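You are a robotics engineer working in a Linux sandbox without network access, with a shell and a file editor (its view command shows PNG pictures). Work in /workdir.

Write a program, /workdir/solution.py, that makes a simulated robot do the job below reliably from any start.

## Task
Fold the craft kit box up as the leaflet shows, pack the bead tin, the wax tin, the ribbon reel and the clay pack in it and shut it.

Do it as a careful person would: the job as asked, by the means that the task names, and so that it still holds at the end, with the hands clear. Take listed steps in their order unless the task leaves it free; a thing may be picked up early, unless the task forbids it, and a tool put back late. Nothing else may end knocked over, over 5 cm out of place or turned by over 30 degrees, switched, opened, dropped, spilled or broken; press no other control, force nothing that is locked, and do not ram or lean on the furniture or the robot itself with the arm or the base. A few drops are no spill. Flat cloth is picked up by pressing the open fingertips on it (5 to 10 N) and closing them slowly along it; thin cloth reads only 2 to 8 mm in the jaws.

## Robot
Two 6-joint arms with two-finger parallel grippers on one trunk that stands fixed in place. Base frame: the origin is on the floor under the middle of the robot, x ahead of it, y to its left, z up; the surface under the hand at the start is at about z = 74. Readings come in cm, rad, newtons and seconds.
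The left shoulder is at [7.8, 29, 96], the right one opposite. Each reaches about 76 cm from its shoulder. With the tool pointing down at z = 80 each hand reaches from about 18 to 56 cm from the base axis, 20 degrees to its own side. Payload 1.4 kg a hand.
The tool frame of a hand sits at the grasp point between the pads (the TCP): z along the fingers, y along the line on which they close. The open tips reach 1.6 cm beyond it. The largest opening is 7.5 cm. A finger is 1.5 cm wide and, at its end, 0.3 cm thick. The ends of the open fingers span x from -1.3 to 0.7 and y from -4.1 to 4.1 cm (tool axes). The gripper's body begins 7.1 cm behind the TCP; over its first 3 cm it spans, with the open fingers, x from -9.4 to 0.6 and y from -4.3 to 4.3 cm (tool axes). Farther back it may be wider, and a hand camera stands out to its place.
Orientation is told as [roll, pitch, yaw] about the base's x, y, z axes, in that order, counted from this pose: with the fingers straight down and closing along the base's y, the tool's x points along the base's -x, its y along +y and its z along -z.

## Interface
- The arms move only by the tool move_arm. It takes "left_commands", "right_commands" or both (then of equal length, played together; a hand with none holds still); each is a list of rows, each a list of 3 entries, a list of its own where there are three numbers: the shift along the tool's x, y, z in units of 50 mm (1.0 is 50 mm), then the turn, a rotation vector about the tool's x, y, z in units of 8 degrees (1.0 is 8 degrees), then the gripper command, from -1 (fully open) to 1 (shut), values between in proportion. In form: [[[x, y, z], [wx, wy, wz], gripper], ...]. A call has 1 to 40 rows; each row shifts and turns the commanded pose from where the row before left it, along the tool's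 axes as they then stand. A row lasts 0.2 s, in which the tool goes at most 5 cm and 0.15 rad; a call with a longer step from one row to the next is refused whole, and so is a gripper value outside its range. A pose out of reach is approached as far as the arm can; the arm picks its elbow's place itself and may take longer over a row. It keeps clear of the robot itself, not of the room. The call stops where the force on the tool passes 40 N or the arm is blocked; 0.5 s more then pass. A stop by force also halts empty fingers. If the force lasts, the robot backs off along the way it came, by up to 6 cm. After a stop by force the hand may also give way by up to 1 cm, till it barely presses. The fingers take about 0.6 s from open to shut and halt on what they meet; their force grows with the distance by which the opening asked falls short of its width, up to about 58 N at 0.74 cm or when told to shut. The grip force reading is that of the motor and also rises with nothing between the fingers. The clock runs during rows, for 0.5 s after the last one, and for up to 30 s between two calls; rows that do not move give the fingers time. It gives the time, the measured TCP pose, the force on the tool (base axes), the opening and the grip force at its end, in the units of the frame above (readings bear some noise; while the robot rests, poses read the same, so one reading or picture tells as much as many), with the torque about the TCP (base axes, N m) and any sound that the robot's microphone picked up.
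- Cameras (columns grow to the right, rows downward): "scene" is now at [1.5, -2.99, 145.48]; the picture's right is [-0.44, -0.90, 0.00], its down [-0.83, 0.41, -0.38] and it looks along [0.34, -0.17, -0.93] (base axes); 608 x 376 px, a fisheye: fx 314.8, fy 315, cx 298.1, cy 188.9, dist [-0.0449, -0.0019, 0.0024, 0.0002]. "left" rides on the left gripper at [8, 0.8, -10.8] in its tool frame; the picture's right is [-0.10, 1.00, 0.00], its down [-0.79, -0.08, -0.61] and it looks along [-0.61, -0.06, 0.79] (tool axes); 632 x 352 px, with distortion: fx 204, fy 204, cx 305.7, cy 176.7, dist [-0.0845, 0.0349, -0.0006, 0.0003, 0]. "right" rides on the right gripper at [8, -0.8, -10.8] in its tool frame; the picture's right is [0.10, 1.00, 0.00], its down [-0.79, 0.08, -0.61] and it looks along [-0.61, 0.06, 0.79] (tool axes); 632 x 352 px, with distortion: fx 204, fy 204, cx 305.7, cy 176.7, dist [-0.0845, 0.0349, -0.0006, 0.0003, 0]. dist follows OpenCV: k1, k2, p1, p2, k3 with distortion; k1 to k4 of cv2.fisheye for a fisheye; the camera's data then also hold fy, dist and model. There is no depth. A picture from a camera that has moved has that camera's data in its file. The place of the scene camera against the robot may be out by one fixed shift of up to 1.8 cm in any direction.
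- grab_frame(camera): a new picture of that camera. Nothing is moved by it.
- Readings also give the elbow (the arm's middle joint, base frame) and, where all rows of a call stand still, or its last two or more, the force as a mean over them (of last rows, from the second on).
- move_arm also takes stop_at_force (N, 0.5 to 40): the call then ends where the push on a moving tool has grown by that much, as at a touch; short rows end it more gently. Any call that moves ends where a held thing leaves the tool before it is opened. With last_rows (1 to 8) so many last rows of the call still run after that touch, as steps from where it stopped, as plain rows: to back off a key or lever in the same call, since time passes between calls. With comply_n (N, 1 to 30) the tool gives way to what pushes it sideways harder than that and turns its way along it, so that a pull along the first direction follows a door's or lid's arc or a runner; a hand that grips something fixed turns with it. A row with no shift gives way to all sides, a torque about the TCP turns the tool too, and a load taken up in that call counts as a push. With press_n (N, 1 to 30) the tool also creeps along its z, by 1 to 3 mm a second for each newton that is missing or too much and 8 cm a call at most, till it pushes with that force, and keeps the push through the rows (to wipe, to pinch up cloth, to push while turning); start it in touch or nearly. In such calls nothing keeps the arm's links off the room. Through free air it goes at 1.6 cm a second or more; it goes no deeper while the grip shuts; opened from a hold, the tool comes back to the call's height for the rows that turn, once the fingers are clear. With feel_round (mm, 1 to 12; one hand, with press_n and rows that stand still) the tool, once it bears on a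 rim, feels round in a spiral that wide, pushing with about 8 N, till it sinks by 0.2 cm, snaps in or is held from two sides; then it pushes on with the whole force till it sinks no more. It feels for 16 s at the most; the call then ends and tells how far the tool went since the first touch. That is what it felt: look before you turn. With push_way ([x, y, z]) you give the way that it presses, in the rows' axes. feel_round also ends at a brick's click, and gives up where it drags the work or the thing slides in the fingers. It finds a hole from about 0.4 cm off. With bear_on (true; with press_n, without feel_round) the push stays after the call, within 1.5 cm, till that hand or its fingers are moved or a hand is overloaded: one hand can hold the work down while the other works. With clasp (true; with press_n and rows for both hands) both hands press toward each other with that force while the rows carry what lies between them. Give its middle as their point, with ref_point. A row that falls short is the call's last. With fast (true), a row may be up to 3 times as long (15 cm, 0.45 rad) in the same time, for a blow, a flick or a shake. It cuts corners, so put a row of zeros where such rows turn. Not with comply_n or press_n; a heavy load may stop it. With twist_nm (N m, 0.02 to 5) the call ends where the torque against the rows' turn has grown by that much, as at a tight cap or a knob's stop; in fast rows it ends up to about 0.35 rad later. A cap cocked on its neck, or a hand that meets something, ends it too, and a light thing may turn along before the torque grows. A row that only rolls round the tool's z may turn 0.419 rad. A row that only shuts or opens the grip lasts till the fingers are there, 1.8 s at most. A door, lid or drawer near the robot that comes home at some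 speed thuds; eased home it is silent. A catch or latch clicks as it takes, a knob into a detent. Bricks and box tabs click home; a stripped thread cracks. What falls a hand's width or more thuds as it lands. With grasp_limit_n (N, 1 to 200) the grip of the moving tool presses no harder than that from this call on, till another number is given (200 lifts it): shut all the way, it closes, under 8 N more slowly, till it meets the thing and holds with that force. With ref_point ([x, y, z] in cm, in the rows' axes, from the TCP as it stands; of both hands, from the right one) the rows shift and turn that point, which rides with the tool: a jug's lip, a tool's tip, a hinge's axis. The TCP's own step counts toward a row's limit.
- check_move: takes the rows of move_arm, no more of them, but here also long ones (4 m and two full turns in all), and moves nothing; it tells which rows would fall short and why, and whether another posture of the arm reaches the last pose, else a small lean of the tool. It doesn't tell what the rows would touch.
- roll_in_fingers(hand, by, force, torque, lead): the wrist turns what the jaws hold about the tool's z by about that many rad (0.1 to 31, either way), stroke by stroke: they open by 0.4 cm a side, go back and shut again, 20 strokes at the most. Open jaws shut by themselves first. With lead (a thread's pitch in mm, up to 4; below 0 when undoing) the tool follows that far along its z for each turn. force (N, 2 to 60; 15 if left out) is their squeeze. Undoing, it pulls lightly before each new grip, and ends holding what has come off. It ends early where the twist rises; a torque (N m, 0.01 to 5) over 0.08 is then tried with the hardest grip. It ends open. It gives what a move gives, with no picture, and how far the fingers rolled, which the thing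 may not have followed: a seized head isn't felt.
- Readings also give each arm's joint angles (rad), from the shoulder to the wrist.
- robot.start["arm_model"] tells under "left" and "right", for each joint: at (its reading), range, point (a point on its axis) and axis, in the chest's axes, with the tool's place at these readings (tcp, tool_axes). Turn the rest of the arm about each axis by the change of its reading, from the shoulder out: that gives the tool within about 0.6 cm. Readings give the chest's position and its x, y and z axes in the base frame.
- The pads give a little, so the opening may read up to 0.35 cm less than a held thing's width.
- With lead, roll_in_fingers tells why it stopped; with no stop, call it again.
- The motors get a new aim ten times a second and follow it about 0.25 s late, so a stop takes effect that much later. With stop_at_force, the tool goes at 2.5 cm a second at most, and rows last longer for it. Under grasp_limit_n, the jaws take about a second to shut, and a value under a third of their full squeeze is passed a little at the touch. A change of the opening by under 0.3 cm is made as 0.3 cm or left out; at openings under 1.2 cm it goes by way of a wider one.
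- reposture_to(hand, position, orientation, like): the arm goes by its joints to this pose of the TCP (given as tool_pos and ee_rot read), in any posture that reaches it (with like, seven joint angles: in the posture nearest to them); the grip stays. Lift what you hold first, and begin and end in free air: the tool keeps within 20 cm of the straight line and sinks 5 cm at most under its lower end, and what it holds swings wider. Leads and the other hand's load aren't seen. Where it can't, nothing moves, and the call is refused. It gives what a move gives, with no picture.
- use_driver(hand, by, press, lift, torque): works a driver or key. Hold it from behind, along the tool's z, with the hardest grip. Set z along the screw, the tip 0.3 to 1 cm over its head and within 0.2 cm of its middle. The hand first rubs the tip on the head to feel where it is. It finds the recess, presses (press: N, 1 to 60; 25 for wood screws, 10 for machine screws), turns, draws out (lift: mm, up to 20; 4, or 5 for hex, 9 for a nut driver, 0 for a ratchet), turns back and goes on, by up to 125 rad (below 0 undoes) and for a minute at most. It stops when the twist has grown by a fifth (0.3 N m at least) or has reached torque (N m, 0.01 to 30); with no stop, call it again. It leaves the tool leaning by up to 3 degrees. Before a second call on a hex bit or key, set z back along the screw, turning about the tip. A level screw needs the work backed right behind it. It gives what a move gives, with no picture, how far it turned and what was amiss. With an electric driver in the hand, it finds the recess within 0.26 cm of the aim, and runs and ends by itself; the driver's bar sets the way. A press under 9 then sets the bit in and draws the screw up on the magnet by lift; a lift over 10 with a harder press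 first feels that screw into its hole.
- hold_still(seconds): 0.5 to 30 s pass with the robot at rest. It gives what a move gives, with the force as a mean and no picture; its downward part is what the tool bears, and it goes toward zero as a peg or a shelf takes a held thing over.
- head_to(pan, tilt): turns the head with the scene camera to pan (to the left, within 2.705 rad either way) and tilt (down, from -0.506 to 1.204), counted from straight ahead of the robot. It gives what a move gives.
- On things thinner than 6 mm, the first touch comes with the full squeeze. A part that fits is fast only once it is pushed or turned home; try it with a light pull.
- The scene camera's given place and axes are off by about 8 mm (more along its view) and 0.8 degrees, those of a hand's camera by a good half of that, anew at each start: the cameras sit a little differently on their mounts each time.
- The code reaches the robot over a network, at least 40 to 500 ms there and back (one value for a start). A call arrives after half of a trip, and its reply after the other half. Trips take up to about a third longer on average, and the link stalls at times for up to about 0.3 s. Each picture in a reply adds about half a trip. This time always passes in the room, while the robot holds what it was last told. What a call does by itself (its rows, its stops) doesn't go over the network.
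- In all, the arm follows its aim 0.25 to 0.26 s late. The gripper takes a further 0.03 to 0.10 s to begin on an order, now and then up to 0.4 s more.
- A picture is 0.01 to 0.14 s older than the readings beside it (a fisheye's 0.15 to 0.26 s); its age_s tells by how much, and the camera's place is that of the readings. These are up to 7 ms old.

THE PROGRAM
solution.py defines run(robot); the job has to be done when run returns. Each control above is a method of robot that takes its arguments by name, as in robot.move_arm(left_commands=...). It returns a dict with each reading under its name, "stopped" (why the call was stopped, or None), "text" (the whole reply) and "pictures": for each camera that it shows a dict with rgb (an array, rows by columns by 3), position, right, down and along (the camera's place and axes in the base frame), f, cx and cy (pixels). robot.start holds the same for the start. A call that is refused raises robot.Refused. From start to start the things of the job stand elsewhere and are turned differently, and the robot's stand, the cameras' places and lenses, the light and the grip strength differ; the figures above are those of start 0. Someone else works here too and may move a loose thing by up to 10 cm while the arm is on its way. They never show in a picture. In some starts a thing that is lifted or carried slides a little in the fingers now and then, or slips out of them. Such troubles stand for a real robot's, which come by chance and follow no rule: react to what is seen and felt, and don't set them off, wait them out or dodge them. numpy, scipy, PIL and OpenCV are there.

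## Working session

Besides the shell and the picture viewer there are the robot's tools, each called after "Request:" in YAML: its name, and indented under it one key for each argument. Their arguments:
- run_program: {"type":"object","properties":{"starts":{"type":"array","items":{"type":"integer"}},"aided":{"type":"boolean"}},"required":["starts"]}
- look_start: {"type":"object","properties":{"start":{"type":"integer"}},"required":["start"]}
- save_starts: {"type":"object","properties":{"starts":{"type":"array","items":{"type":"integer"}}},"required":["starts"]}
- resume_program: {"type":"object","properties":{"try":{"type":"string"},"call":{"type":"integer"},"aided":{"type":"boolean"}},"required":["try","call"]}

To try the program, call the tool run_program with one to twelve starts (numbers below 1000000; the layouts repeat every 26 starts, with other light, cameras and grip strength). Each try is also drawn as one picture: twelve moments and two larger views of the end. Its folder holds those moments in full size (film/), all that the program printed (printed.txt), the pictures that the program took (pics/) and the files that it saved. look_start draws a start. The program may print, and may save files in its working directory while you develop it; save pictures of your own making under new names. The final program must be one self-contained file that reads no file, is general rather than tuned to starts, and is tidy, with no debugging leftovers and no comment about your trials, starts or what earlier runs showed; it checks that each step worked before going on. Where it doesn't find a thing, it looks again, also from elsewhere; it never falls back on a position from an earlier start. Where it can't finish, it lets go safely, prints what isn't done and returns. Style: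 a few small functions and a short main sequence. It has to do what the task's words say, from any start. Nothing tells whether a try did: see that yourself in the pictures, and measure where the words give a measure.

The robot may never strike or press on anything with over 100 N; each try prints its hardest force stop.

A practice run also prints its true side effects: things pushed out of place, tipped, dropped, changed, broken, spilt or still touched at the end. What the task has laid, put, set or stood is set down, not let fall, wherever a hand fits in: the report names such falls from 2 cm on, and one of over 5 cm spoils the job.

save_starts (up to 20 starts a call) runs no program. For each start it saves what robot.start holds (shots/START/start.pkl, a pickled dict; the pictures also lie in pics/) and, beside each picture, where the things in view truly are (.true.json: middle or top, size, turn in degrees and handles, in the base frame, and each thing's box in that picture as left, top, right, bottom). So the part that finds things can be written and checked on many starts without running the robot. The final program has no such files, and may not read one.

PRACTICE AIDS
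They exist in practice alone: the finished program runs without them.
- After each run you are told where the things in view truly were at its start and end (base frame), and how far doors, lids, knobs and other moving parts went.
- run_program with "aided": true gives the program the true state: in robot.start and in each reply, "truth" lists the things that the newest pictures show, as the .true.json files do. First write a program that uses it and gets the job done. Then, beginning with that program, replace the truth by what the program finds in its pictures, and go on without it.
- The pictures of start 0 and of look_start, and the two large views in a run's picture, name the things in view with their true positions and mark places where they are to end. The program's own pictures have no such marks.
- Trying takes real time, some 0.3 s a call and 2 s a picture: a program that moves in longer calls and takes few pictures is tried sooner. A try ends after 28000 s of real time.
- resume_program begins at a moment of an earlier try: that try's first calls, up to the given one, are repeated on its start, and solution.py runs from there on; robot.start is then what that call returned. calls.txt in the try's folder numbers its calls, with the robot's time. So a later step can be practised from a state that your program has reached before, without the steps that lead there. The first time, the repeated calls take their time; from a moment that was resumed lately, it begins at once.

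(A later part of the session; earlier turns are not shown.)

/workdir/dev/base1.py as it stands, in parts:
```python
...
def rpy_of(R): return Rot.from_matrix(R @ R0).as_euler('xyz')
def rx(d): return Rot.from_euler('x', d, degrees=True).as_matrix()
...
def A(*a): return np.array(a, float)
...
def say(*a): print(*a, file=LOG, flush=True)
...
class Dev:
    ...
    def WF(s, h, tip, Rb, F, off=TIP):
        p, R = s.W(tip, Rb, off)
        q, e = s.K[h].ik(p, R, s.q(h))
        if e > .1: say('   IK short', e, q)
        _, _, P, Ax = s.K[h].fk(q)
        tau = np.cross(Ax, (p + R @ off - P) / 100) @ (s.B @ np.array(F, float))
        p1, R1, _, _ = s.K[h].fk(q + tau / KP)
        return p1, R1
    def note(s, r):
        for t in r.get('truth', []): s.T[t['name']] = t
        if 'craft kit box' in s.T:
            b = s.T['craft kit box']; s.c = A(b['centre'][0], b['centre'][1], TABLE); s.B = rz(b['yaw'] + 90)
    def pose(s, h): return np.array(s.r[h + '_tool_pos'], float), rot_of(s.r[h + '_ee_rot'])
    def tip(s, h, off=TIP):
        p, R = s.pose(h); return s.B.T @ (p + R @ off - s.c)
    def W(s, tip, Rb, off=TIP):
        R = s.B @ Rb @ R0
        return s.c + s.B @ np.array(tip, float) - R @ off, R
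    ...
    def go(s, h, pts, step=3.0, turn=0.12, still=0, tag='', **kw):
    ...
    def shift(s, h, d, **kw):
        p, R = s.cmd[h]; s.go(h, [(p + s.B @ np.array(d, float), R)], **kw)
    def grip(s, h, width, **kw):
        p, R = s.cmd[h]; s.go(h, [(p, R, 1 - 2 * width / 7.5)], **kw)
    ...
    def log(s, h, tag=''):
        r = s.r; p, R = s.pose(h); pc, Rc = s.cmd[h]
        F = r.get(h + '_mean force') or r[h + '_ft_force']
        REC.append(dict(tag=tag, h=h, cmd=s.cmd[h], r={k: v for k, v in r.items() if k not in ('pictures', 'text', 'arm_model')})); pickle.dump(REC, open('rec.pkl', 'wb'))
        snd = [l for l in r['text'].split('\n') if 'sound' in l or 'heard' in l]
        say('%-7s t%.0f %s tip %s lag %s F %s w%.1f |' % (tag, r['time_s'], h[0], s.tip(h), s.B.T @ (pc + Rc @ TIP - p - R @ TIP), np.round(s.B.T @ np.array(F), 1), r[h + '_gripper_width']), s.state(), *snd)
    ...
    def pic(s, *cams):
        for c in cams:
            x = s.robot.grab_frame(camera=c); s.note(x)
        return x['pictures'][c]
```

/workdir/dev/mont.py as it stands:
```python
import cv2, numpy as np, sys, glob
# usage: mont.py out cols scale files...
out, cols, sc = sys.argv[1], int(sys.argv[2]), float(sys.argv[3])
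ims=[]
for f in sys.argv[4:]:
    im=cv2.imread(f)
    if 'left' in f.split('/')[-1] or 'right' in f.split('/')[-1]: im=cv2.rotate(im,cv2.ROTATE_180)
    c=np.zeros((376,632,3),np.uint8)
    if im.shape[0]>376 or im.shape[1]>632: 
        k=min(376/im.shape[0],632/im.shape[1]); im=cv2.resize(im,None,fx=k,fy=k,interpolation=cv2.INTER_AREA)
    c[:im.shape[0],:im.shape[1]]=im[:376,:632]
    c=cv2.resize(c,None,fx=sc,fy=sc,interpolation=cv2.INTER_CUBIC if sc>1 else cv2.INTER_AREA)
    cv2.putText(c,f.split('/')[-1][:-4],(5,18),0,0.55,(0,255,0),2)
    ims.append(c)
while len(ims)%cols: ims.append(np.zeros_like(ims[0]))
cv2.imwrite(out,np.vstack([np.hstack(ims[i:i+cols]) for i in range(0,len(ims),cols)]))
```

```bash
cd /workdir; ls; cat dev/base1.py; cat dev/e10.py; cat dev/last.sh
```

```text
dev
pics
runs
shots
solution.py
start0
tmp
import numpy as np, cv2, pickle, time
from scipy.spatial.transform import Rotation as Rot
np.set_printoptions(precision=2, suppress=True, linewidth=200)
R0 = np.diag([-1., 1., -1.])
TABLE = 74.0
def rot_of(rpy): return Rot.from_euler('xyz', rpy).as_matrix() @ R0
def rpy_of(R): return Rot.from_matrix(R @ R0).as_euler('xyz')
def rx(d): return Rot.from_euler('x', d, degrees=True).as_matrix()
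def ry(d): return Rot.from_euler('y', d, degrees=True).as_matrix()
def rz(d): return Rot.from_euler('z', d, degrees=True).as_matrix()
def A(*a): return np.array(a, float)
def rodr(a, t):
    K = np.array([[0, -a[2], a[1]], [a[2], 0, -a[0]], [-a[1], a[0], 0]])
    return np.eye(3) + np.sin(t) * K + (1 - np.cos(t)) * K @ K
class Kin:
    def __init__(s, m, chest=(0,0,96)):
        k = [0, 1, 3, 4, 5, 6]
        s.at = np.array(m['at'])[k]; s.rng = np.array(m['range'])[k]
        s.pt = np.array(m['point'])[k] + chest; s.ax = np.array(m['axis'])[k]; s.ax /= np.linalg.norm(s.ax, axis=1)[:, None]
        s.tcp = np.array(m['tcp']) + chest; s.R = Rot.from_matrix(np.array(m['tool_axes']).T).as_matrix()
    def fk(s, q):
        R = np.eye(3); t = np.zeros(3); P = []; A = []
        for i in range(6):
            P.append(R @ s.pt[i] + t); A.append(R @ s.ax[i])
            Q = rodr(s.ax[i], q[i] - s.at[i]); t = t + R @ (s.pt[i] - Q @ s.pt[i]); R = R @ Q
        return R @ s.tcp + t, R @ s.R, np.array(P), np.array(A)
    def jac(s, q):
        p, R, P, A = s.fk(q)
        return np.vstack([np.cross(A, p - P).T, A.T])
    def ik(s, p, R, q=None, n=40):
        q = np.array([0, .6, 1.6, .8, 1.57, 0]) if q is None else q.copy()
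        for i in range(n):
            p0, R0, P, A = s.fk(q)
            e = np.r_[p - p0, 20 * Rot.from_matrix(R @ R0.T).as_rotvec()]
            if np.linalg.norm(e) < .02: break
            J = np.vstack([np.cross(A, p0 - P).T, 20 * A.T])
            d = np.linalg.solve(J.T @ J + 1.0 * np.eye(6), J.T @ e)
            q = np.clip(q + d * min(1, .5 / np.abs(d).max()), s.rng[:, 0], s.rng[:, 1])
        return q, np.linalg.norm(e)
KP = A(80, 80, 80, 10, 10, 10)
LOG = open('log.txt', 'w')
def say(*a): print(*a, file=LOG, flush=True)
REC = []
TIP = A(-0.3, 0, 1.6)
SHORT = {'front wall': 'F', 'wall top': 'T', 'inner wall': 'I', 'right side': 'RS', 'left side': 'LS', 'right front ear': 'rfe', 'left front ear': 'lfe',
         'right back ear': 'rbe', 'left back ear': 'lbe', 'back wall': 'B', 'lid': 'L', 'left lid wing': 'lw', 'right lid wing': 'rw'}
MODEL = {'left': {'at': [0.50143, 0.19408, 0.0, 1.60064, 1.34251, 1.57778, 0.49166], 'range': [[-2.58309, 3.01942], [-1.53589, 2.05949], [0.0, 0.0], [0.03491, 3.05433], [-1.53589, 1.53589], [0.03491, 3.10669], [-2.05949, 2.05949]], 'point': [[6.0, 30.0, -4.09], [7.75, 29.04, 0.0], [7.75, 29.04, 0.0], [12.22, 26.59, 25.9], [34.33, 14.46, 26.32], [37.83, 12.55, 18.94], [34.39, 14.46, 15.39]], 'axis': [[0.0, 0.0, -1.0], [0.4808, 0.8769, 0.0], [0.0, 0.0, 0.0], [0.4808, 0.8769, 0.0], [0.4808, 0.8769, 0.0], [0.8769, -0.4807, 0.0046], [-0.0073, -0.0039, 1.0]], 'slides': [False, False, False, False, False, False, False], 'tcp': [30.08, 14.56, 2.26], 'tool_axes': [[-0.9999, 0.0099, -0.0073], [0.0099, 0.9999, 0.0039], [0.0073, 0.0039, -1.0]]}, 'right': {'at': [0.38066, 0.37717, 0.0, 1.49051, 1.27479, 1.55928, 0.36949], 'range': [[-2.58309, 3.01942], [-1.53589, 2.05949], [0.0, 0.0], [0.03491, 3.05433], [-1.53589, 1.53589], [0.03491, 3.10669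], [-2.05949, 2.05949]], 'point': [[6.0, -30.0, -4.09], [7.86, -29.25, 0.0], [7.86, -29.25, 0.0], [16.88, -25.64, 24.54], [40.26, -16.29, 23.12], [43.93, -14.82, 15.71], [40.24, -16.25, 12.19]], 'axis': [[0.0, 0.0, 1.0], [-0.3715, 0.9284, 0.0], [0.0, 0.0, 0.0], [-0.3715, 0.9284, 0.0], [-0.3715, 0.9284, 0.0], [-0.9284, -0.3715, 0.0009], [-0.0051, 0.0104, -0.9999]], 'slides': [False, False, False, False, False, False, False], 'tcp': [35.77, -16.17, -0.89], 'tool_axes': [[-0.9999, -0.0111, 0.005], [-0.011, 0.9999, 0.0105], [-0.0051, 0.0104, -0.9999]]}}
class Dev:
    def __init__(s, robot):
        s.robot = robot; s.r = robot.start; s.T = {}
        s.cmd = {h: s.pose(h) for h in ('left', 'right')}
        s.g = {h: 1 - 2 * s.r[h + '_gripper_width'] / 7.5 for h in ('left', 'right')}
        s.note(s.r)
        s.K = {h: Kin(MODEL[h]) for h in ('left', 'right')}
    def q(s, h): return np.array(s.r[h + '_joint angles'])[[0, 1, 3, 4, 5, 6]]
    def WF(s, h, tip, Rb, F, off=TIP):
        p, R = s.W(tip, Rb, off)
        q, e = s.K[h].ik(p, R, s.q(h))
        if e > .1: say('   IK short', e, q)
        _, _, P, Ax = s.K[h].fk(q)
        tau = np.cross(Ax, (p + R @ off - P) / 100) @ (s.B @ np.array(F, float))
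        p1, R1, _, _ = s.K[h].fk(q + tau / KP)
        return p1, R1
    def note(s, r):
        for t in r.get('truth', []): s.T[t['name']] = t
        if 'craft kit box' in s.T:
            b = s.T['craft kit box']; s.c = A(b['centre'][0], b['centre'][1], TABLE); s.B = rz(b['yaw'] + 90)
    def pose(s, h): return np.array(s.r[h + '_tool_pos'], float), rot_of(s.r[h + '_ee_rot'])
    def tip(s, h, off=TIP):
        p, R = s.pose(h); return s.B.T @ (p + R @ off - s.c)
    def W(s, tip, Rb, off=TIP):
        R = s.B @ Rb @ R0
        return s.c + s.B @ np.array(tip, float) - R @ off, R
    def rows(s, h, pts, step, turn):
        p, R = s.cmd[h]; g = s.g[h]; out = []
        for pt in pts:
            p1, R1 = pt[0], pt[1]; g1 = pt[2] if len(pt) > 2 else g
            w = Rot.from_matrix(R.T @ R1).as_rotvec(); d = p1 - p
            n = max(1, int(np.ceil(max(np.linalg.norm(d) / step, np.linalg.norm(w) / turn))))
            for i in range(n):
                out.append([[float(x) for x in R.T @ d / n / 5.0], [float(x) for x in w / n / np.radians(8)], float(np.clip(g + (g1 - g) * (i + 1) / n, -1, 1))])
                R = R @ Rot.from_rotvec(w / n).as_matrix()
            p, R, g = p1, R1, g1
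        s.cmd[h] = (p, R); s.g[h] = g
        return out
    def go(s, h, pts, step=3.0, turn=0.12, still=0, tag='', **kw):
        p0, Ra = s.cmd[h]
        rows = s.rows(h, pts, step, turn) + [[[0, 0, 0], [0, 0, 0], float(np.clip(s.g[h], -1, 1))]] * still
        for i in range(0, len(rows), 40):
            s.r = s.robot.move_arm(**{h + '_commands': rows[i:i + 40]}, **kw)
            if s.r['stopped']:
                say('   STOP', s.r['stopped'])
                d = s.cmd[h][0] - p0
                if len(pts) == 1 and np.linalg.norm(d) > 1e-6 and 'row\'s line' in s.r['stopped']:
                    d /= np.linalg.norm(d); s.cmd[h] = (p0 + d * (d @ (s.pose(h)[0] - p0)), s.cmd[h][1])
                else: s.cmd[h] = s.pose(h)
                break
        s.note(s.r); s.log(h, tag)
    def shift(s, h, d, **kw):
        p, R = s.cmd[h]; s.go(h, [(p + s.B @ np.array(d, float), R)], **kw)
    def grip(s, h, width, **kw):
        p, R = s.cmd[h]; s.go(h, [(p, R, 1 - 2 * width / 7.5)], **kw)
    def sync(s, h):
        p, R = s.pose(h)
        s.r = s.robot.reposture_to(hand=h, position=[float(x) for x in p], orientation=[float(x) for x in rpy_of(R)]); s.cmd[h] = (p, R)
    def log(s, h, tag=''):
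        r = s.r; p, R = s.pose(h); pc, Rc = s.cmd[h]
        F = r.get(h + '_mean force') or r[h + '_ft_force']
        REC.append(dict(tag=tag, h=h, cmd=s.cmd[h], r={k: v for k, v in r.items() if k not in ('pictures', 'text', 'arm_model')})); pickle.dump(REC, open('rec.pkl', 'wb'))
        snd = [l for l in r['text'].split('\n') if 'sound' in l or 'heard' in l]
        say('%-7s t%.0f %s tip %s lag %s F %s w%.1f |' % (tag, r['time_s'], h[0], s.tip(h), s.B.T @ (pc + Rc @ TIP - p - R @ TIP), np.round(s.B.T @ np.array(F), 1), r[h + '_gripper_width']), s.state(), *snd)
    def state(s):
        b = s.T.get('craft kit box')
        if not b: return ''
        o = 'box %.1f %.1f %.1f y%d t%d ' % (*b['centre'], b['yaw'] + 90, b['tilt'])
        return o + ' '.join('%s%d' % (SHORT.get(n[14:], n[14:]), round(t['now'])) for n, t in s.T.items() if 'now' in t and abs(t['now']) >= .5)
    def pic(s, *cams):
        for c in cams:
            x = s.robot.grab_frame(camera=c); s.note(x)
        return x['pictures'][c]
def run(robot):
    D = Dev(robot)
    robot.head_to(pan=0.25, tilt=1.1)
    L, R = 'left', 'right'
    RS = lambda: D.T['craft kit box right side']['now']
    E = lambda: D.T['craft kit box right front ear']['now']
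    HL = rx(-20) @ rz(-90)
    D.go(L, [D.W([-1, 3, 8], HL) + (-1,)])
    D.go(L, [D.W([-1, 3, 1], HL), D.WF(L, [-1, 3, .3], HL, [0, 0, -20])], step=1.5, tag='hold', still=2)
    u = -11.3; tilt, w, Fh = 12, 3, 6
    OR = rx(tilt); off = A(-.3, -w / 2, 1.6)
    D.go(R, [D.W([u, -16, 6], OR, off) + (1 - 2 * w / 7.5,)])
    D.go(R, [D.W([u, -15.5, 1.5], OR, off), D.WF(R, [u, -15.5, 0], OR, [0, 0, -8], off)], step=1, still=2, tag='table')
    D.go(R, [D.WF(R, [u, -13.2, 0], OR, [0, 2, -6], off), D.WF(R, [u, -13.0, 0], OR, [0, Fh, -4], off)], step=.6, still=2, tag='push')
    D.pic('right')
    t0 = D.tip(R, off)
    for z in [0, .5, 1, 1.5, 2, 2.5, 3]:
        D.go(R, [D.WF(R, t0 + A(z * z / 8, z * z / 30, z), OR, [0, Fh, 4], off)], step=.3, still=2, tag='z%.1f' % z)
        if D.tip(R, off)[1] > t0[1] + 2.5: break
    D.pic('right')
    OR = rx(40)
    D.go(R, [D.W([u, -16, 2.5], OR, off)], step=1, still=2, tag='back')
    D.r = robot.hold_still(seconds=4); D.note(D.r); D.log(R, 'wait')
    D.pic('right', 'scene')
    if E() < 5: return
    D.go(R, [D.W([u, -15, -.6], OR, off), D.W([u, -12, -.6], OR, off)], step=1, still=2, tag='under')
    D.pic('right')
    for u in [-10, -9, -8, -7, -6, -4]:
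        D.go(R, [D.W([u, -12, -.4], OR, off)], step=.5, still=2, tag='slide')
        if u in (-8, -4): D.pic('right')
#!/bin/bash
# prints log of the newest run and builds tmp/a.png ; args: cols scale
cd /workdir; d=$(ls -d runs/* | tail -1); echo $d; cut -c1-220 $d/log.txt; tail -5 $d/printed.txt
f=$(ls $d/pics/*.png | grep -v 000_); [ -n "$f" ] && python3 dev/mont.py tmp/a.png ${1:-4} ${2:-0.7} $f; date
```

View /workdir/tmp/a.png

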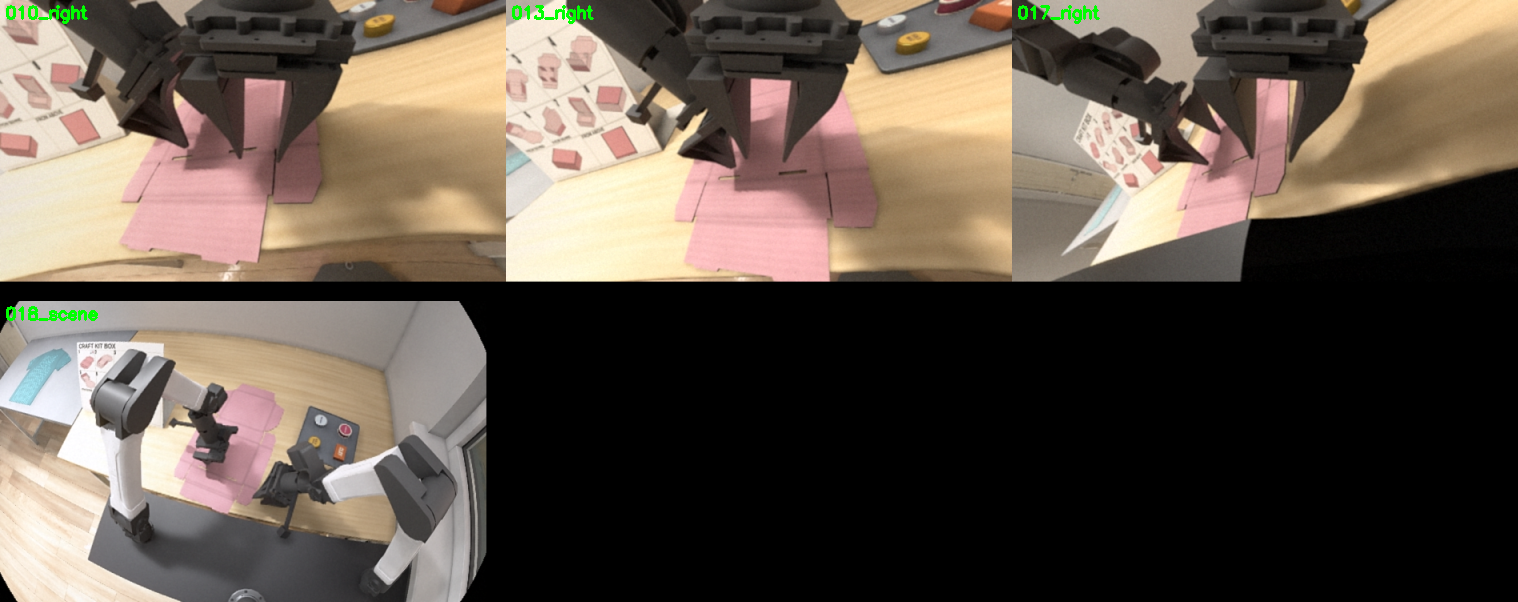

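View /workdir/start0/pics/000_scene.png

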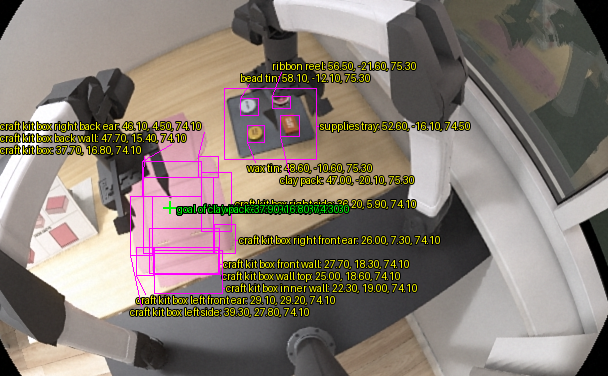

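```bash
cd /workdir/dev; cat > e11.py <<'EOF'
def run(robot):
    D = Dev(robot)
    robot.head_to(pan=0.25, tilt=1.1); D.pic('scene')
    L, R = 'left', 'right'
    D.go(L, [D.W([0, 16, 20], np.eye(3))])
    u = 0; w = 7.5
    out = A(-.3, -w / 2, 1.6); inn = A(-.3, w / 2, 1.6)
    OR = rx(7)
    D.go(R, [D.W([u, -15, 6], OR, out) + (-1,)])
    D.go(R, [D.W([u, -15, 1.5], OR, out), D.WF(R, [u, -15, 0], OR, [0, 0, -8], out)], step=1, still=2, tag='table')
    say(D.tip(R, out), D.tip(R, inn))
    D.go(R, [D.WF(R, [u, -13, 0], OR, [0, 3, -6], out)], step=.5, still=2, tag='push')
    say(D.tip(R, out), D.tip(R, inn))
    D.pic('right')
    t0 = D.tip(R, inn); t0[2] = .3
    D.go(R, [D.WF(R, t0, rx(2), [0, 0, -22], inn)], step=.6, still=2, tag='press')
    say(D.tip(R, out), D.tip(R, inn))
    D.grip(R, 0, still=3, tag='squeeze', grasp_limit_n=10)
    D.pic('right')
    for a in [-2, -6, -10, -15, -20, -25, -30]:
        w = D.r['right_gripper_width']; out = A(-.3, -w / 2, 1.6); inn = A(-.3, w / 2, 1.6)
        D.go(R, [D.WF(R, t0, rx(a), [0, 0, -22], inn)], step=.6, turn=.05, still=2, tag='a%d' % a)
        say('   ', D.tip(R, out), D.tip(R, inn), D.r['right_grip_force'], np.degrees(rpy_of(D.B.T @ D.pose(R)[1])))
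        if a in (-10, -20, -30): D.pic('right')
        if w < 1: break
    D.pic('scene')
    D.grip(R, 7.5, still=3, tag='open')
    D.shift(R, [0, 0, 12], tag='up')
    D.pic('right', 'scene')
    D.r = robot.hold_still(seconds=4); D.note(D.r); D.log(R, 'wait')
EOF
cat base1.py e11.py > ../solution.py
```

```text
(no output)
```

Request:
run_program:
  starts: [0]
  aided: true

```text
start 0: the program ran to its end; ended at 48 s after 23 calls; force stops 1, the hardest at 40 N; side effects: none; picture: runs/013_start0/film.png
truly, at the start (base frame, cm): craft kit box middle [37.7, 16.8, 74.1], turned -98.0 degrees; bead tin middle [58.1, -12.1, 75.3], turned 171.0 degrees; craft kit box inside top [37.9, 16.8, 74.3], turned -98.0 degrees; wax tin middle [48.6, -10.6, 75.3], turned 171.0 degrees; ribbon reel middle [56.5, -21.6, 75.3], turned 171.0 degrees; clay pack middle [47.0, -20.1, 75.3], turned 171.0 degrees; craft kit box front wall middle [27.7, 18.3, 74.1], turned to -0.0 degrees (shut 90.0, open 0.0); craft kit box wall top middle [25.0, 18.6, 74.1], turned to -0.0 degrees (shut 90.0, open 0.0); craft kit box right front ear middle [26.0, 7.3, 74.1], turned to -0.0 degrees (shut 90.0, open 0.0); craft kit box inner wall middle [22.3, 19.0, 74.1], turned to -0.0 degrees (shut 90.0, open 0.0); craft kit box right side middle [36.2, 5.9, 74.1], turned to 0.0 degrees (shut 90.0, open 0.0); supplies tray middle [52.6, -16.1, 74.5], turned 171.0 degrees; craft kit box left front ear middle [29.1, 29.2, 74.1], turned to -0.0 degrees (shut 90.0, open 0.0); craft kit box left side middle [39.3, 27.8, 74.1], turned to 0.0 degrees (shut 90.0, open 0.0); craft kit box back wall middle [47.7, 15.4, 74.1], turned to -0.0 degrees (shut 90.0, open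 0.0); craft kit box right back ear middle [46.1, 4.5, 74.1], turned to 0.0 degrees (shut 90.0, open 0.0)
truly, at the end (base frame, cm): craft kit box middle [37.7, 16.4, 74.2], turned -96.0 degrees; bead tin middle [58.1, -12.1, 75.3], turned 171.0 degrees; craft kit box inside top [37.8, 16.4, 74.3], turned -96.0 degrees; wax tin middle [48.6, -10.6, 75.3], turned 171.0 degrees; ribbon reel middle [56.5, -21.6, 75.3], turned 171.0 degrees; clay pack middle [47.0, -20.1, 75.3], turned 171.0 degrees; craft kit box right side middle [36.5, 5.4, 74.2], turned to 0.0 degrees (shut 90.0, open 0.0); craft kit box right front ear middle [26.3, 6.5, 74.2], turned to 0.0 degrees (shut 90.0, open 0.0); craft kit box right back ear middle [46.4, 4.3, 74.2], turned to 0.0 degrees (shut 90.0, open 0.0); craft kit box front wall middle [27.7, 17.5, 74.2], turned to 0.0 degrees (shut 90.0, open 0.0); craft kit box wall top middle [24.9, 17.8, 74.2], turned to -0.0 degrees (shut 90.0, open 0.0); craft kit box inner wall middle [22.3, 18.1, 74.2], turned to -0.0 degrees (shut 90.0, open 0.0); craft kit box back wall middle [47.7, 15.3, 74.2], turned to -0.0 degrees (shut 90.0, open 0.0); craft kit box left side middle [38.9, 27.4, 74.2], turned to 0.0 degrees (shut 90.0, open 0.0); craft kit box right lid wing middle [56.4, 4.2, 74.2], turned to 0.0 degrees (shut 90.0, open 0.0); craft kit box left back ear middle [48.8, 26.3, 74.2], turned to 0.0 degrees (shut 90.0, open 0.0)
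truly, parts that move: craft kit box front wall turns from 90 (shut) to 0 (open) degrees: -0 at the start, -0 to 0.1 on the way, 0 at the end; craft kit box wall top turns from 90 (shut) to 0 (open) degrees: -0 at the start, -0 to -0 on the way, -0 at the end; craft kit box right front ear turns from 90 (shut) to 0 (open) degrees: -0 at the start, -0 to -0 on the way, 0 at the end; craft kit box inner wall turns from 90 (shut) to 0 (open) degrees: -0 at the start, -0 to -0 on the way, -0 at the end; craft kit box right side turns from 90 (shut) to 0 (open) degrees: 0 at the start, 0 to 10.4 on the way, 0 at the end; craft kit box left front ear turns from 90 (shut) to 0 (open) degrees: -0 at the start, -0 to -0 on the way, -0 at the end; craft kit box left side turns from 90 (shut) to 0 (open) degrees: 0 at the start, 0 to 0 on the way, 0 at the end; craft kit box back wall turns from 90 (shut) to 0 (open) degrees: -0 at the start, -0 to -0 on the way, -0 at the end
```

```bash
cd /workdir; dev/last.sh 3 0.8
```

```text
runs/013_start0
        t4 l tip [-0.25 16.15 20.31] lag [ 0.25 -0.15 -0.31] F [-2.2 -0.9 -0.9] w7.5 | box 37.7 16.8 74.1 y-8 t0 
        t7 r tip [ -0.02 -11.79   6.75] lag [ 0.02  0.51 -0.29] F [-1.9 -2.  -0.2] w7.5 | box 37.7 16.8 74.1 y-8 t0 
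table   t10 r tip [ -0.   -11.7    0.45] lag [-0.4  -0.64 -2.34] F [-0.2 -0.5  9.5] w7.5 | box 37.7 16.8 74.1 y-8 t0 
[  0.03 -15.43   0.04] [-0.04 -7.97  0.86]
push    t13 r tip [ -0.09 -10.89   0.36] lag [ 0.21  3.1  -1.08] F [-0.7 -5.7  5.5] w7.5 | box 37.7 16.8 74.1 y-8 t0 
[ -0.08 -14.63   0.07] [-0.09 -7.15  0.65]
press   t18 r tip [ -0.2  -11.38  -0.02] lag [-1.89 -6.26 -6.68] F [-0.2 -1.4 20.4] w7.5 | box 37.7 16.8 74.1 y-8 t0 
[ -0.18 -15.13  -0.12] [-0.22 -7.63  0.08]
squeeze t25 r tip [ -0.16 -10.66  -0.02] lag [-1.95 -6.88 -6.68] F [ 0.3  0.3 20.1] w5.2 | box 37.7 16.7 74.1 y-8 t0 RS0
a-2     t27 r tip [ -0.08 -10.4    0.18] lag [-1.41 -4.52 -6.99] F [-0.1 -2.1 20.6] w5.2 | box 37.7 16.7 74.1 y-8 t0 RS6
    [ -0.08 -13.     0.27] [-0.08 -7.8   0.08] 7.7 [-2.12  0.97 -0.02]
a-6     t29 r tip [ -0.08 -10.34   0.35] lag [-0.95 -3.47 -7.17] F [-0.2 -2.5 20.6] w5.2 | box 37.7 16.7 74.1 y-8 t0 RS10
    [ -0.08 -12.91   0.62] [-0.08 -7.76  0.08] 6.8 [-6.02  1.2  -0.14]
   IK short 0.381489795785853 [0.85 1.49 0.24 1.54 1.67 1.  ]
   STOP stopped in row 5 (right hand): the force on the tool passed its limit at 40 N (the readings are from after the stop); the commanded pose is now the measured one
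a-10    t31 r tip [  0.14 -10.24   0.85] lag [-0.  0.  0.] F [ 0.4 -2.9 24.5] w4.8 | box 38.0 17.3 74.1 y-7 t0 
    [  0.12 -12.8    1.19] [ 0.15 -7.69  0.52] 0.0 [-7.51  0.4  -0.39]
   IK short 4.1930252812295 [0.87 1.35 0.53 1.38 1.71 1.01]
a-15    t36 r tip [-0.25 -8.54  0.06] lag [-2.01 -4.64 -6.98] F [ 2.4  3.1 21.2] w0.0 | box 37.7 16.3 74.2 y-6 t0 
    [ -0.37 -10.89   0.37] [-0.14 -6.19 -0.26] 0.4 [-7.68 -3.61 -2.42]
   IK short 5.035061485648979 [0.9  1.36 0.56 1.34 1.75 1.03]
a-20    t38 r tip [-0.2  -8.28  0.1 ] lag [-2.81 -3.58 -8.11] F [ 2.   0.2 23.5] w0.0 | box 37.7 16.3 74.2 y-6 t0 
    [-0.2  -8.28  0.1 ] [-0.2  -8.28  0.1 ] 1.0 [-8.82 -6.42 -1.51]
open    t40 r tip [ -1.58 -11.77   1.01] lag [-1.42 -0.2  -9.02] F [ 1.7 -3.4 26.1] w7.3 | box 37.7 16.4 74.2 y-6 t0 
up      t42 r tip [ -3.12 -12.5    2.79] lag [0.12 0.54 1.2 ] F [-0.7 -0.4 -0.7] w7.5 | box 37.7 16.4 74.2 y-6 t0 
wait    t48 r tip [ -3.12 -12.47   3.29] lag [0.12 0.51 0.7 ] F [-0.3 -0.7 -0.3] w7.5 | box 37.7 16.4 74.2 y-6 t0 
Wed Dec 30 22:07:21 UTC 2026
```

View /workdir/tmp/a.png

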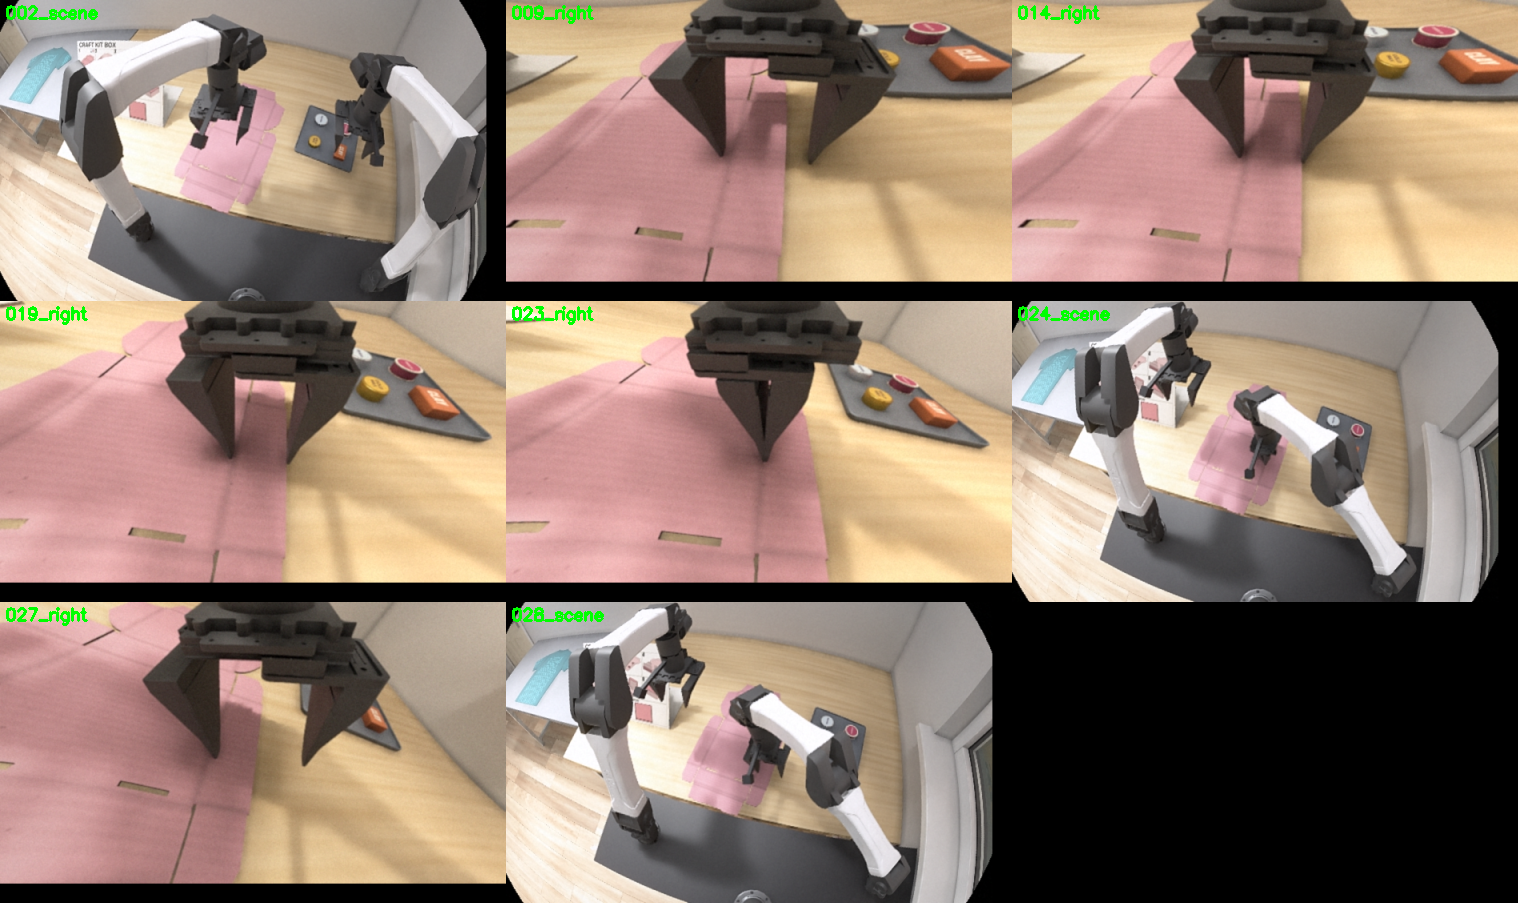

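```bash
cd /workdir/dev; cat > e12.py <<'EOF'
def run(robot):
    D = Dev(robot)
    robot.head_to(pan=0.25, tilt=1.1); D.pic('scene')
    H = 'left'; s = 1
    u = 0; w = 7.5
    out = A(-.3, s * w / 2, 1.6); inn = A(-.3, -s * w / 2, 1.6)
    OR = rx(-s * 7)
    D.go(H, [D.W([u, s * 14.5, 6], OR, out) + (-1,)])
    D.go(H, [D.W([u, s * 14.5, 1.5], OR, out), D.WF(H, [u, s * 14.5, 0], OR, [0, 0, -8], out)], step=1, still=2, tag='table')
    say(D.tip(H, out), D.tip(H, inn))
    D.go(H, [D.WF(H, [u, s * 13, 0], OR, [0, -s * 3, -6], out)], step=.5, still=2, tag='push')
    say(D.tip(H, out), D.tip(H, inn))
    D.pic(H)
    t0 = D.tip(H, inn); t0[2] = .3
    D.go(H, [D.WF(H, t0, rx(-s * 2), [0, 0, -22], inn)], step=.6, still=2, tag='press')
    say(D.tip(H, out), D.tip(H, inn))
    D.grip(H, 0, still=3, tag='squeeze', grasp_limit_n=10)
    D.pic(H)
    t0 = D.tip(H, A(-.3, -s * D.r[H + '_gripper_width'] / 2, 1.6)); t0[2] = .3
    for a in [2, 6, 10, 15, 20, 25, 30, 35, 40]:
        w = D.r[H + '_gripper_width']; out = A(-.3, s * w / 2, 1.6); inn = A(-.3, -s * w / 2, 1.6)
        D.go(H, [D.WF(H, t0, rx(s * a), [0, 0, -22], inn)], step=.6, turn=.05, still=2, tag='a%d' % a)
        say('   ', D.tip(H, out), D.tip(H, inn), D.r[H + '_grip_force'], np.degrees(rpy_of(D.B.T @ D.pose(H)[1])))
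        if a in (10, 20, 30, 40): D.pic(H)
        if w < 1: break
    D.pic('scene')
    D.grip(H, 7.5, still=3, tag='open')
    D.shift(H, [0, 0, 12], tag='up')
    D.pic(H, 'scene')
    D.r = robot.hold_still(seconds=4); D.note(D.r); D.log(H, 'wait')
EOF
cat base1.py e12.py > ../solution.py
```

```text
(no output)
```

Request:
run_program:
  starts: [0]
  aided: true

```text
start 0: the program ran to its end; ended at 40 s after 23 calls; force stops 0; side effects: none; picture: runs/014_start0/film.png
truly, at the start (base frame, cm): craft kit box middle [37.7, 16.8, 74.1], turned -98.0 degrees; bead tin middle [58.1, -12.1, 75.3], turned 171.0 degrees; craft kit box inside top [37.9, 16.8, 74.3], turned -98.0 degrees; wax tin middle [48.6, -10.6, 75.3], turned 171.0 degrees; ribbon reel middle [56.5, -21.6, 75.3], turned 171.0 degrees; clay pack middle [47.0, -20.1, 75.3], turned 171.0 degrees; craft kit box front wall middle [27.7, 18.3, 74.1], turned to -0.0 degrees (shut 90.0, open 0.0); craft kit box wall top middle [25.0, 18.6, 74.1], turned to -0.0 degrees (shut 90.0, open 0.0); craft kit box right front ear middle [26.0, 7.3, 74.1], turned to -0.0 degrees (shut 90.0, open 0.0); craft kit box inner wall middle [22.3, 19.0, 74.1], turned to -0.0 degrees (shut 90.0, open 0.0); craft kit box right side middle [36.2, 5.9, 74.1], turned to 0.0 degrees (shut 90.0, open 0.0); supplies tray middle [52.6, -16.1, 74.5], turned 171.0 degrees; craft kit box left front ear middle [29.1, 29.2, 74.1], turned to -0.0 degrees (shut 90.0, open 0.0); craft kit box left side middle [39.3, 27.8, 74.1], turned to 0.0 degrees (shut 90.0, open 0.0); craft kit box back wall middle [47.7, 15.4, 74.1], turned to -0.0 degrees (shut 90.0, open 0.0); craft kit box right back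 ear middle [46.1, 4.5, 74.1], turned to 0.0 degrees (shut 90.0, open 0.0)
truly, at the end (base frame, cm): craft kit box middle [37.6, 16.6, 74.1], turned -97.0 degrees; bead tin middle [58.1, -12.1, 75.3], turned 171.0 degrees; craft kit box inside top [37.8, 16.6, 74.3], turned -97.0 degrees; wax tin middle [48.6, -10.6, 75.3], turned 171.0 degrees; ribbon reel middle [56.5, -21.6, 75.3], turned 171.0 degrees; clay pack middle [47.0, -20.1, 75.3], turned 171.0 degrees; craft kit box left side middle [39.1, 27.6, 74.2], turned to 0.0 degrees (shut 90.0, open 0.0); craft kit box left front ear middle [28.9, 28.9, 74.2], turned to 0.0 degrees (shut 90.0, open 0.0); craft kit box front wall middle [27.6, 17.9, 74.2], turned to 0.0 degrees (shut 90.0, open 0.0); craft kit box left back ear middle [49.0, 26.3, 74.2], turned to 0.0 degrees (shut 90.0, open 0.0); craft kit box back wall middle [47.6, 15.3, 74.1], turned to -0.0 degrees (shut 90.0, open 0.0); craft kit box wall top middle [24.9, 18.3, 74.2], turned to -0.0 degrees (shut 90.0, open 0.0); craft kit box inner wall middle [22.2, 18.6, 74.2], turned to -0.0 degrees (shut 90.0, open 0.0); craft kit box right side middle [36.2, 5.7, 74.2], turned to 0.0 degrees (shut 90.0, open 0.0); craft kit box right front ear middle [26.0, 7.0, 74.2], turned to 0.0 degrees (shut 90.0, open 0.0); craft kit box right back ear middle [46.1, 4.4, 74.2], turned to 0.0 degrees (shut 90.0, open 0.0)
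truly, parts that move: craft kit box front wall turns from 90 (shut) to 0 (open) degrees: -0 at the start, -0 to -0 on the way, 0 at the end; craft kit box wall top turns from 90 (shut) to 0 (open) degrees: -0 at the start, -0 to -0 on the way, -0 at the end; craft kit box right front ear turns from 90 (shut) to 0 (open) degrees: -0 at the start, -0 to -0 on the way, 0 at the end; craft kit box inner wall turns from 90 (shut) to 0 (open) degrees: -0 at the start, -0 to -0 on the way, -0 at the end; craft kit box right side turns from 90 (shut) to 0 (open) degrees: 0 at the start, 0 to 0 on the way, 0 at the end; craft kit box left front ear turns from 90 (shut) to 0 (open) degrees: -0 at the start, -0 to -0 on the way, 0 at the end; craft kit box left side turns from 90 (shut) to 0 (open) degrees: 0 at the start, 0 to 8.1 on the way, 0 at the end; craft kit box back wall turns from 90 (shut) to 0 (open) degrees: -0 at the start, -0 to -0 on the way, -0 at the end
```

```bash
cd /workdir; dev/last.sh 4 0.6
```

```text
runs/014_start0
        t4 l tip [-1.01 10.87  6.75] lag [ 1.01 -0.09 -0.3 ] F [-1.8 -1.1 -0.1] w7.5 | box 37.7 16.8 74.1 y-8 t0 
table   t7 l tip [ 0.02 10.73  0.29] lag [-0.51 -0.28 -1.15] F [0.4 0.1 6.9] w7.5 | box 37.7 16.8 74.1 y-8 t0 
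[ 0.01 14.45 -0.16] [0.02 7.01 0.75]
push    t10 l tip [ 0.08 10.15  0.29] lag [-0.59 -2.56 -0.67] F [0.6 4.9 5. ] w7.5 | box 37.7 16.8 74.1 y-8 t0 
[ 0.09 13.88 -0.11] [0.08 6.42 0.69]
press   t13 l tip [-0.01 10.48 -0.2 ] lag [-1.31  1.28 -3.18] F [ 0.6 -0.5 19.6] w7.5 | box 37.7 16.8 74.1 y-8 t0 
[-0.01 14.23 -0.31] [-0.01  6.74 -0.1 ]
squeeze t19 l tip [ 0.03 10.09 -0.2 ] lag [-1.31  1.37 -3.18] F [ 0.6 -0.2 19.5] w6.7 | box 37.7 17.1 74.1 y-8 t0 
a2      t21 l tip [ 0.04  9.93 -0.07] lag [-1.45  1.13 -3.02] F [ 1.6  1.1 20.3] w6.7 | box 37.7 17.1 74.1 y-8 t0 LS3
    [ 0.03 13.26 -0.07] [ 0.04  6.61 -0.07] 12.6 [0.   0.   0.04]
a6      t22 l tip [0.05 9.84 0.2 ] lag [-1.48  0.76 -3.07] F [ 0.9  1.4 21.1] w6.6 | box 37.7 17.1 74.1 y-8 t0 LS8
    [ 0.04 13.16  0.42] [ 0.05  6.53 -0.01] 11.6 [3.72 0.11 0.09]
a10     t24 l tip [0.1  9.23 0.37] lag [-1.48  0.79 -3.08] F [ 0.8 -0.1 20.9] w5.1 | box 37.7 17.2 74.1 y-8 t0 
    [ 0.08 12.51  0.81] [ 0.12  5.95 -0.08] 0.1 [ 7.68 -0.29  0.38]
a15     t26 l tip [0.17 7.7  0.24] lag [-1.36  0.45 -3.09] F [-0.4 -1.6 17.8] w1.7 | box 37.8 17.7 74.1 y-8 t0 
    [ 0.13 10.21  0.74] [ 0.21  5.19 -0.27] 0.0 [11.4  -0.69  0.78]
a20     t29 l tip [0.16 6.48 0.02] lag [-1.14 -1.   -3.63] F [-0.3 -0.8 19. ] w0.0 | box 37.8 18.0 74.1 y-9 t0 
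    [0.14 7.31 0.27] [ 0.19  5.65 -0.23] 7.7 [16.62 -0.69  1.44]
a25     t31 l tip [0.17 6.34 0.  ] lag [-0.82 -2.19 -4.36] F [-0.3  0.6 21.1] w0.0 | box 37.8 18.0 74.1 y-9 t0 
    [0.17 6.34 0.  ] [0.17 6.34 0.  ] 7.8 [22.23 -0.8   0.52]
open    t33 l tip [0.08 9.35 1.86] lag [-0.73 -5.2  -6.21] F [-0.   5.5 25. ] w7.3 | box 37.8 18.0 74.1 y-9 t0 
up      t35 l tip [-0.12  5.78  7.09] lag [-0.35 -0.2   0.55] F [ 0.2 -0.2 -0.8] w7.5 | box 37.6 16.6 74.1 y-7 t0 
wait    t40 l tip [-0.58  5.84  7.23] lag [ 0.11 -0.26  0.42] F [ 0.1  0.1 -0.5] w7.5 | box 37.6 16.6 74.1 y-7 t0 
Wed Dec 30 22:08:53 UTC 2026
```

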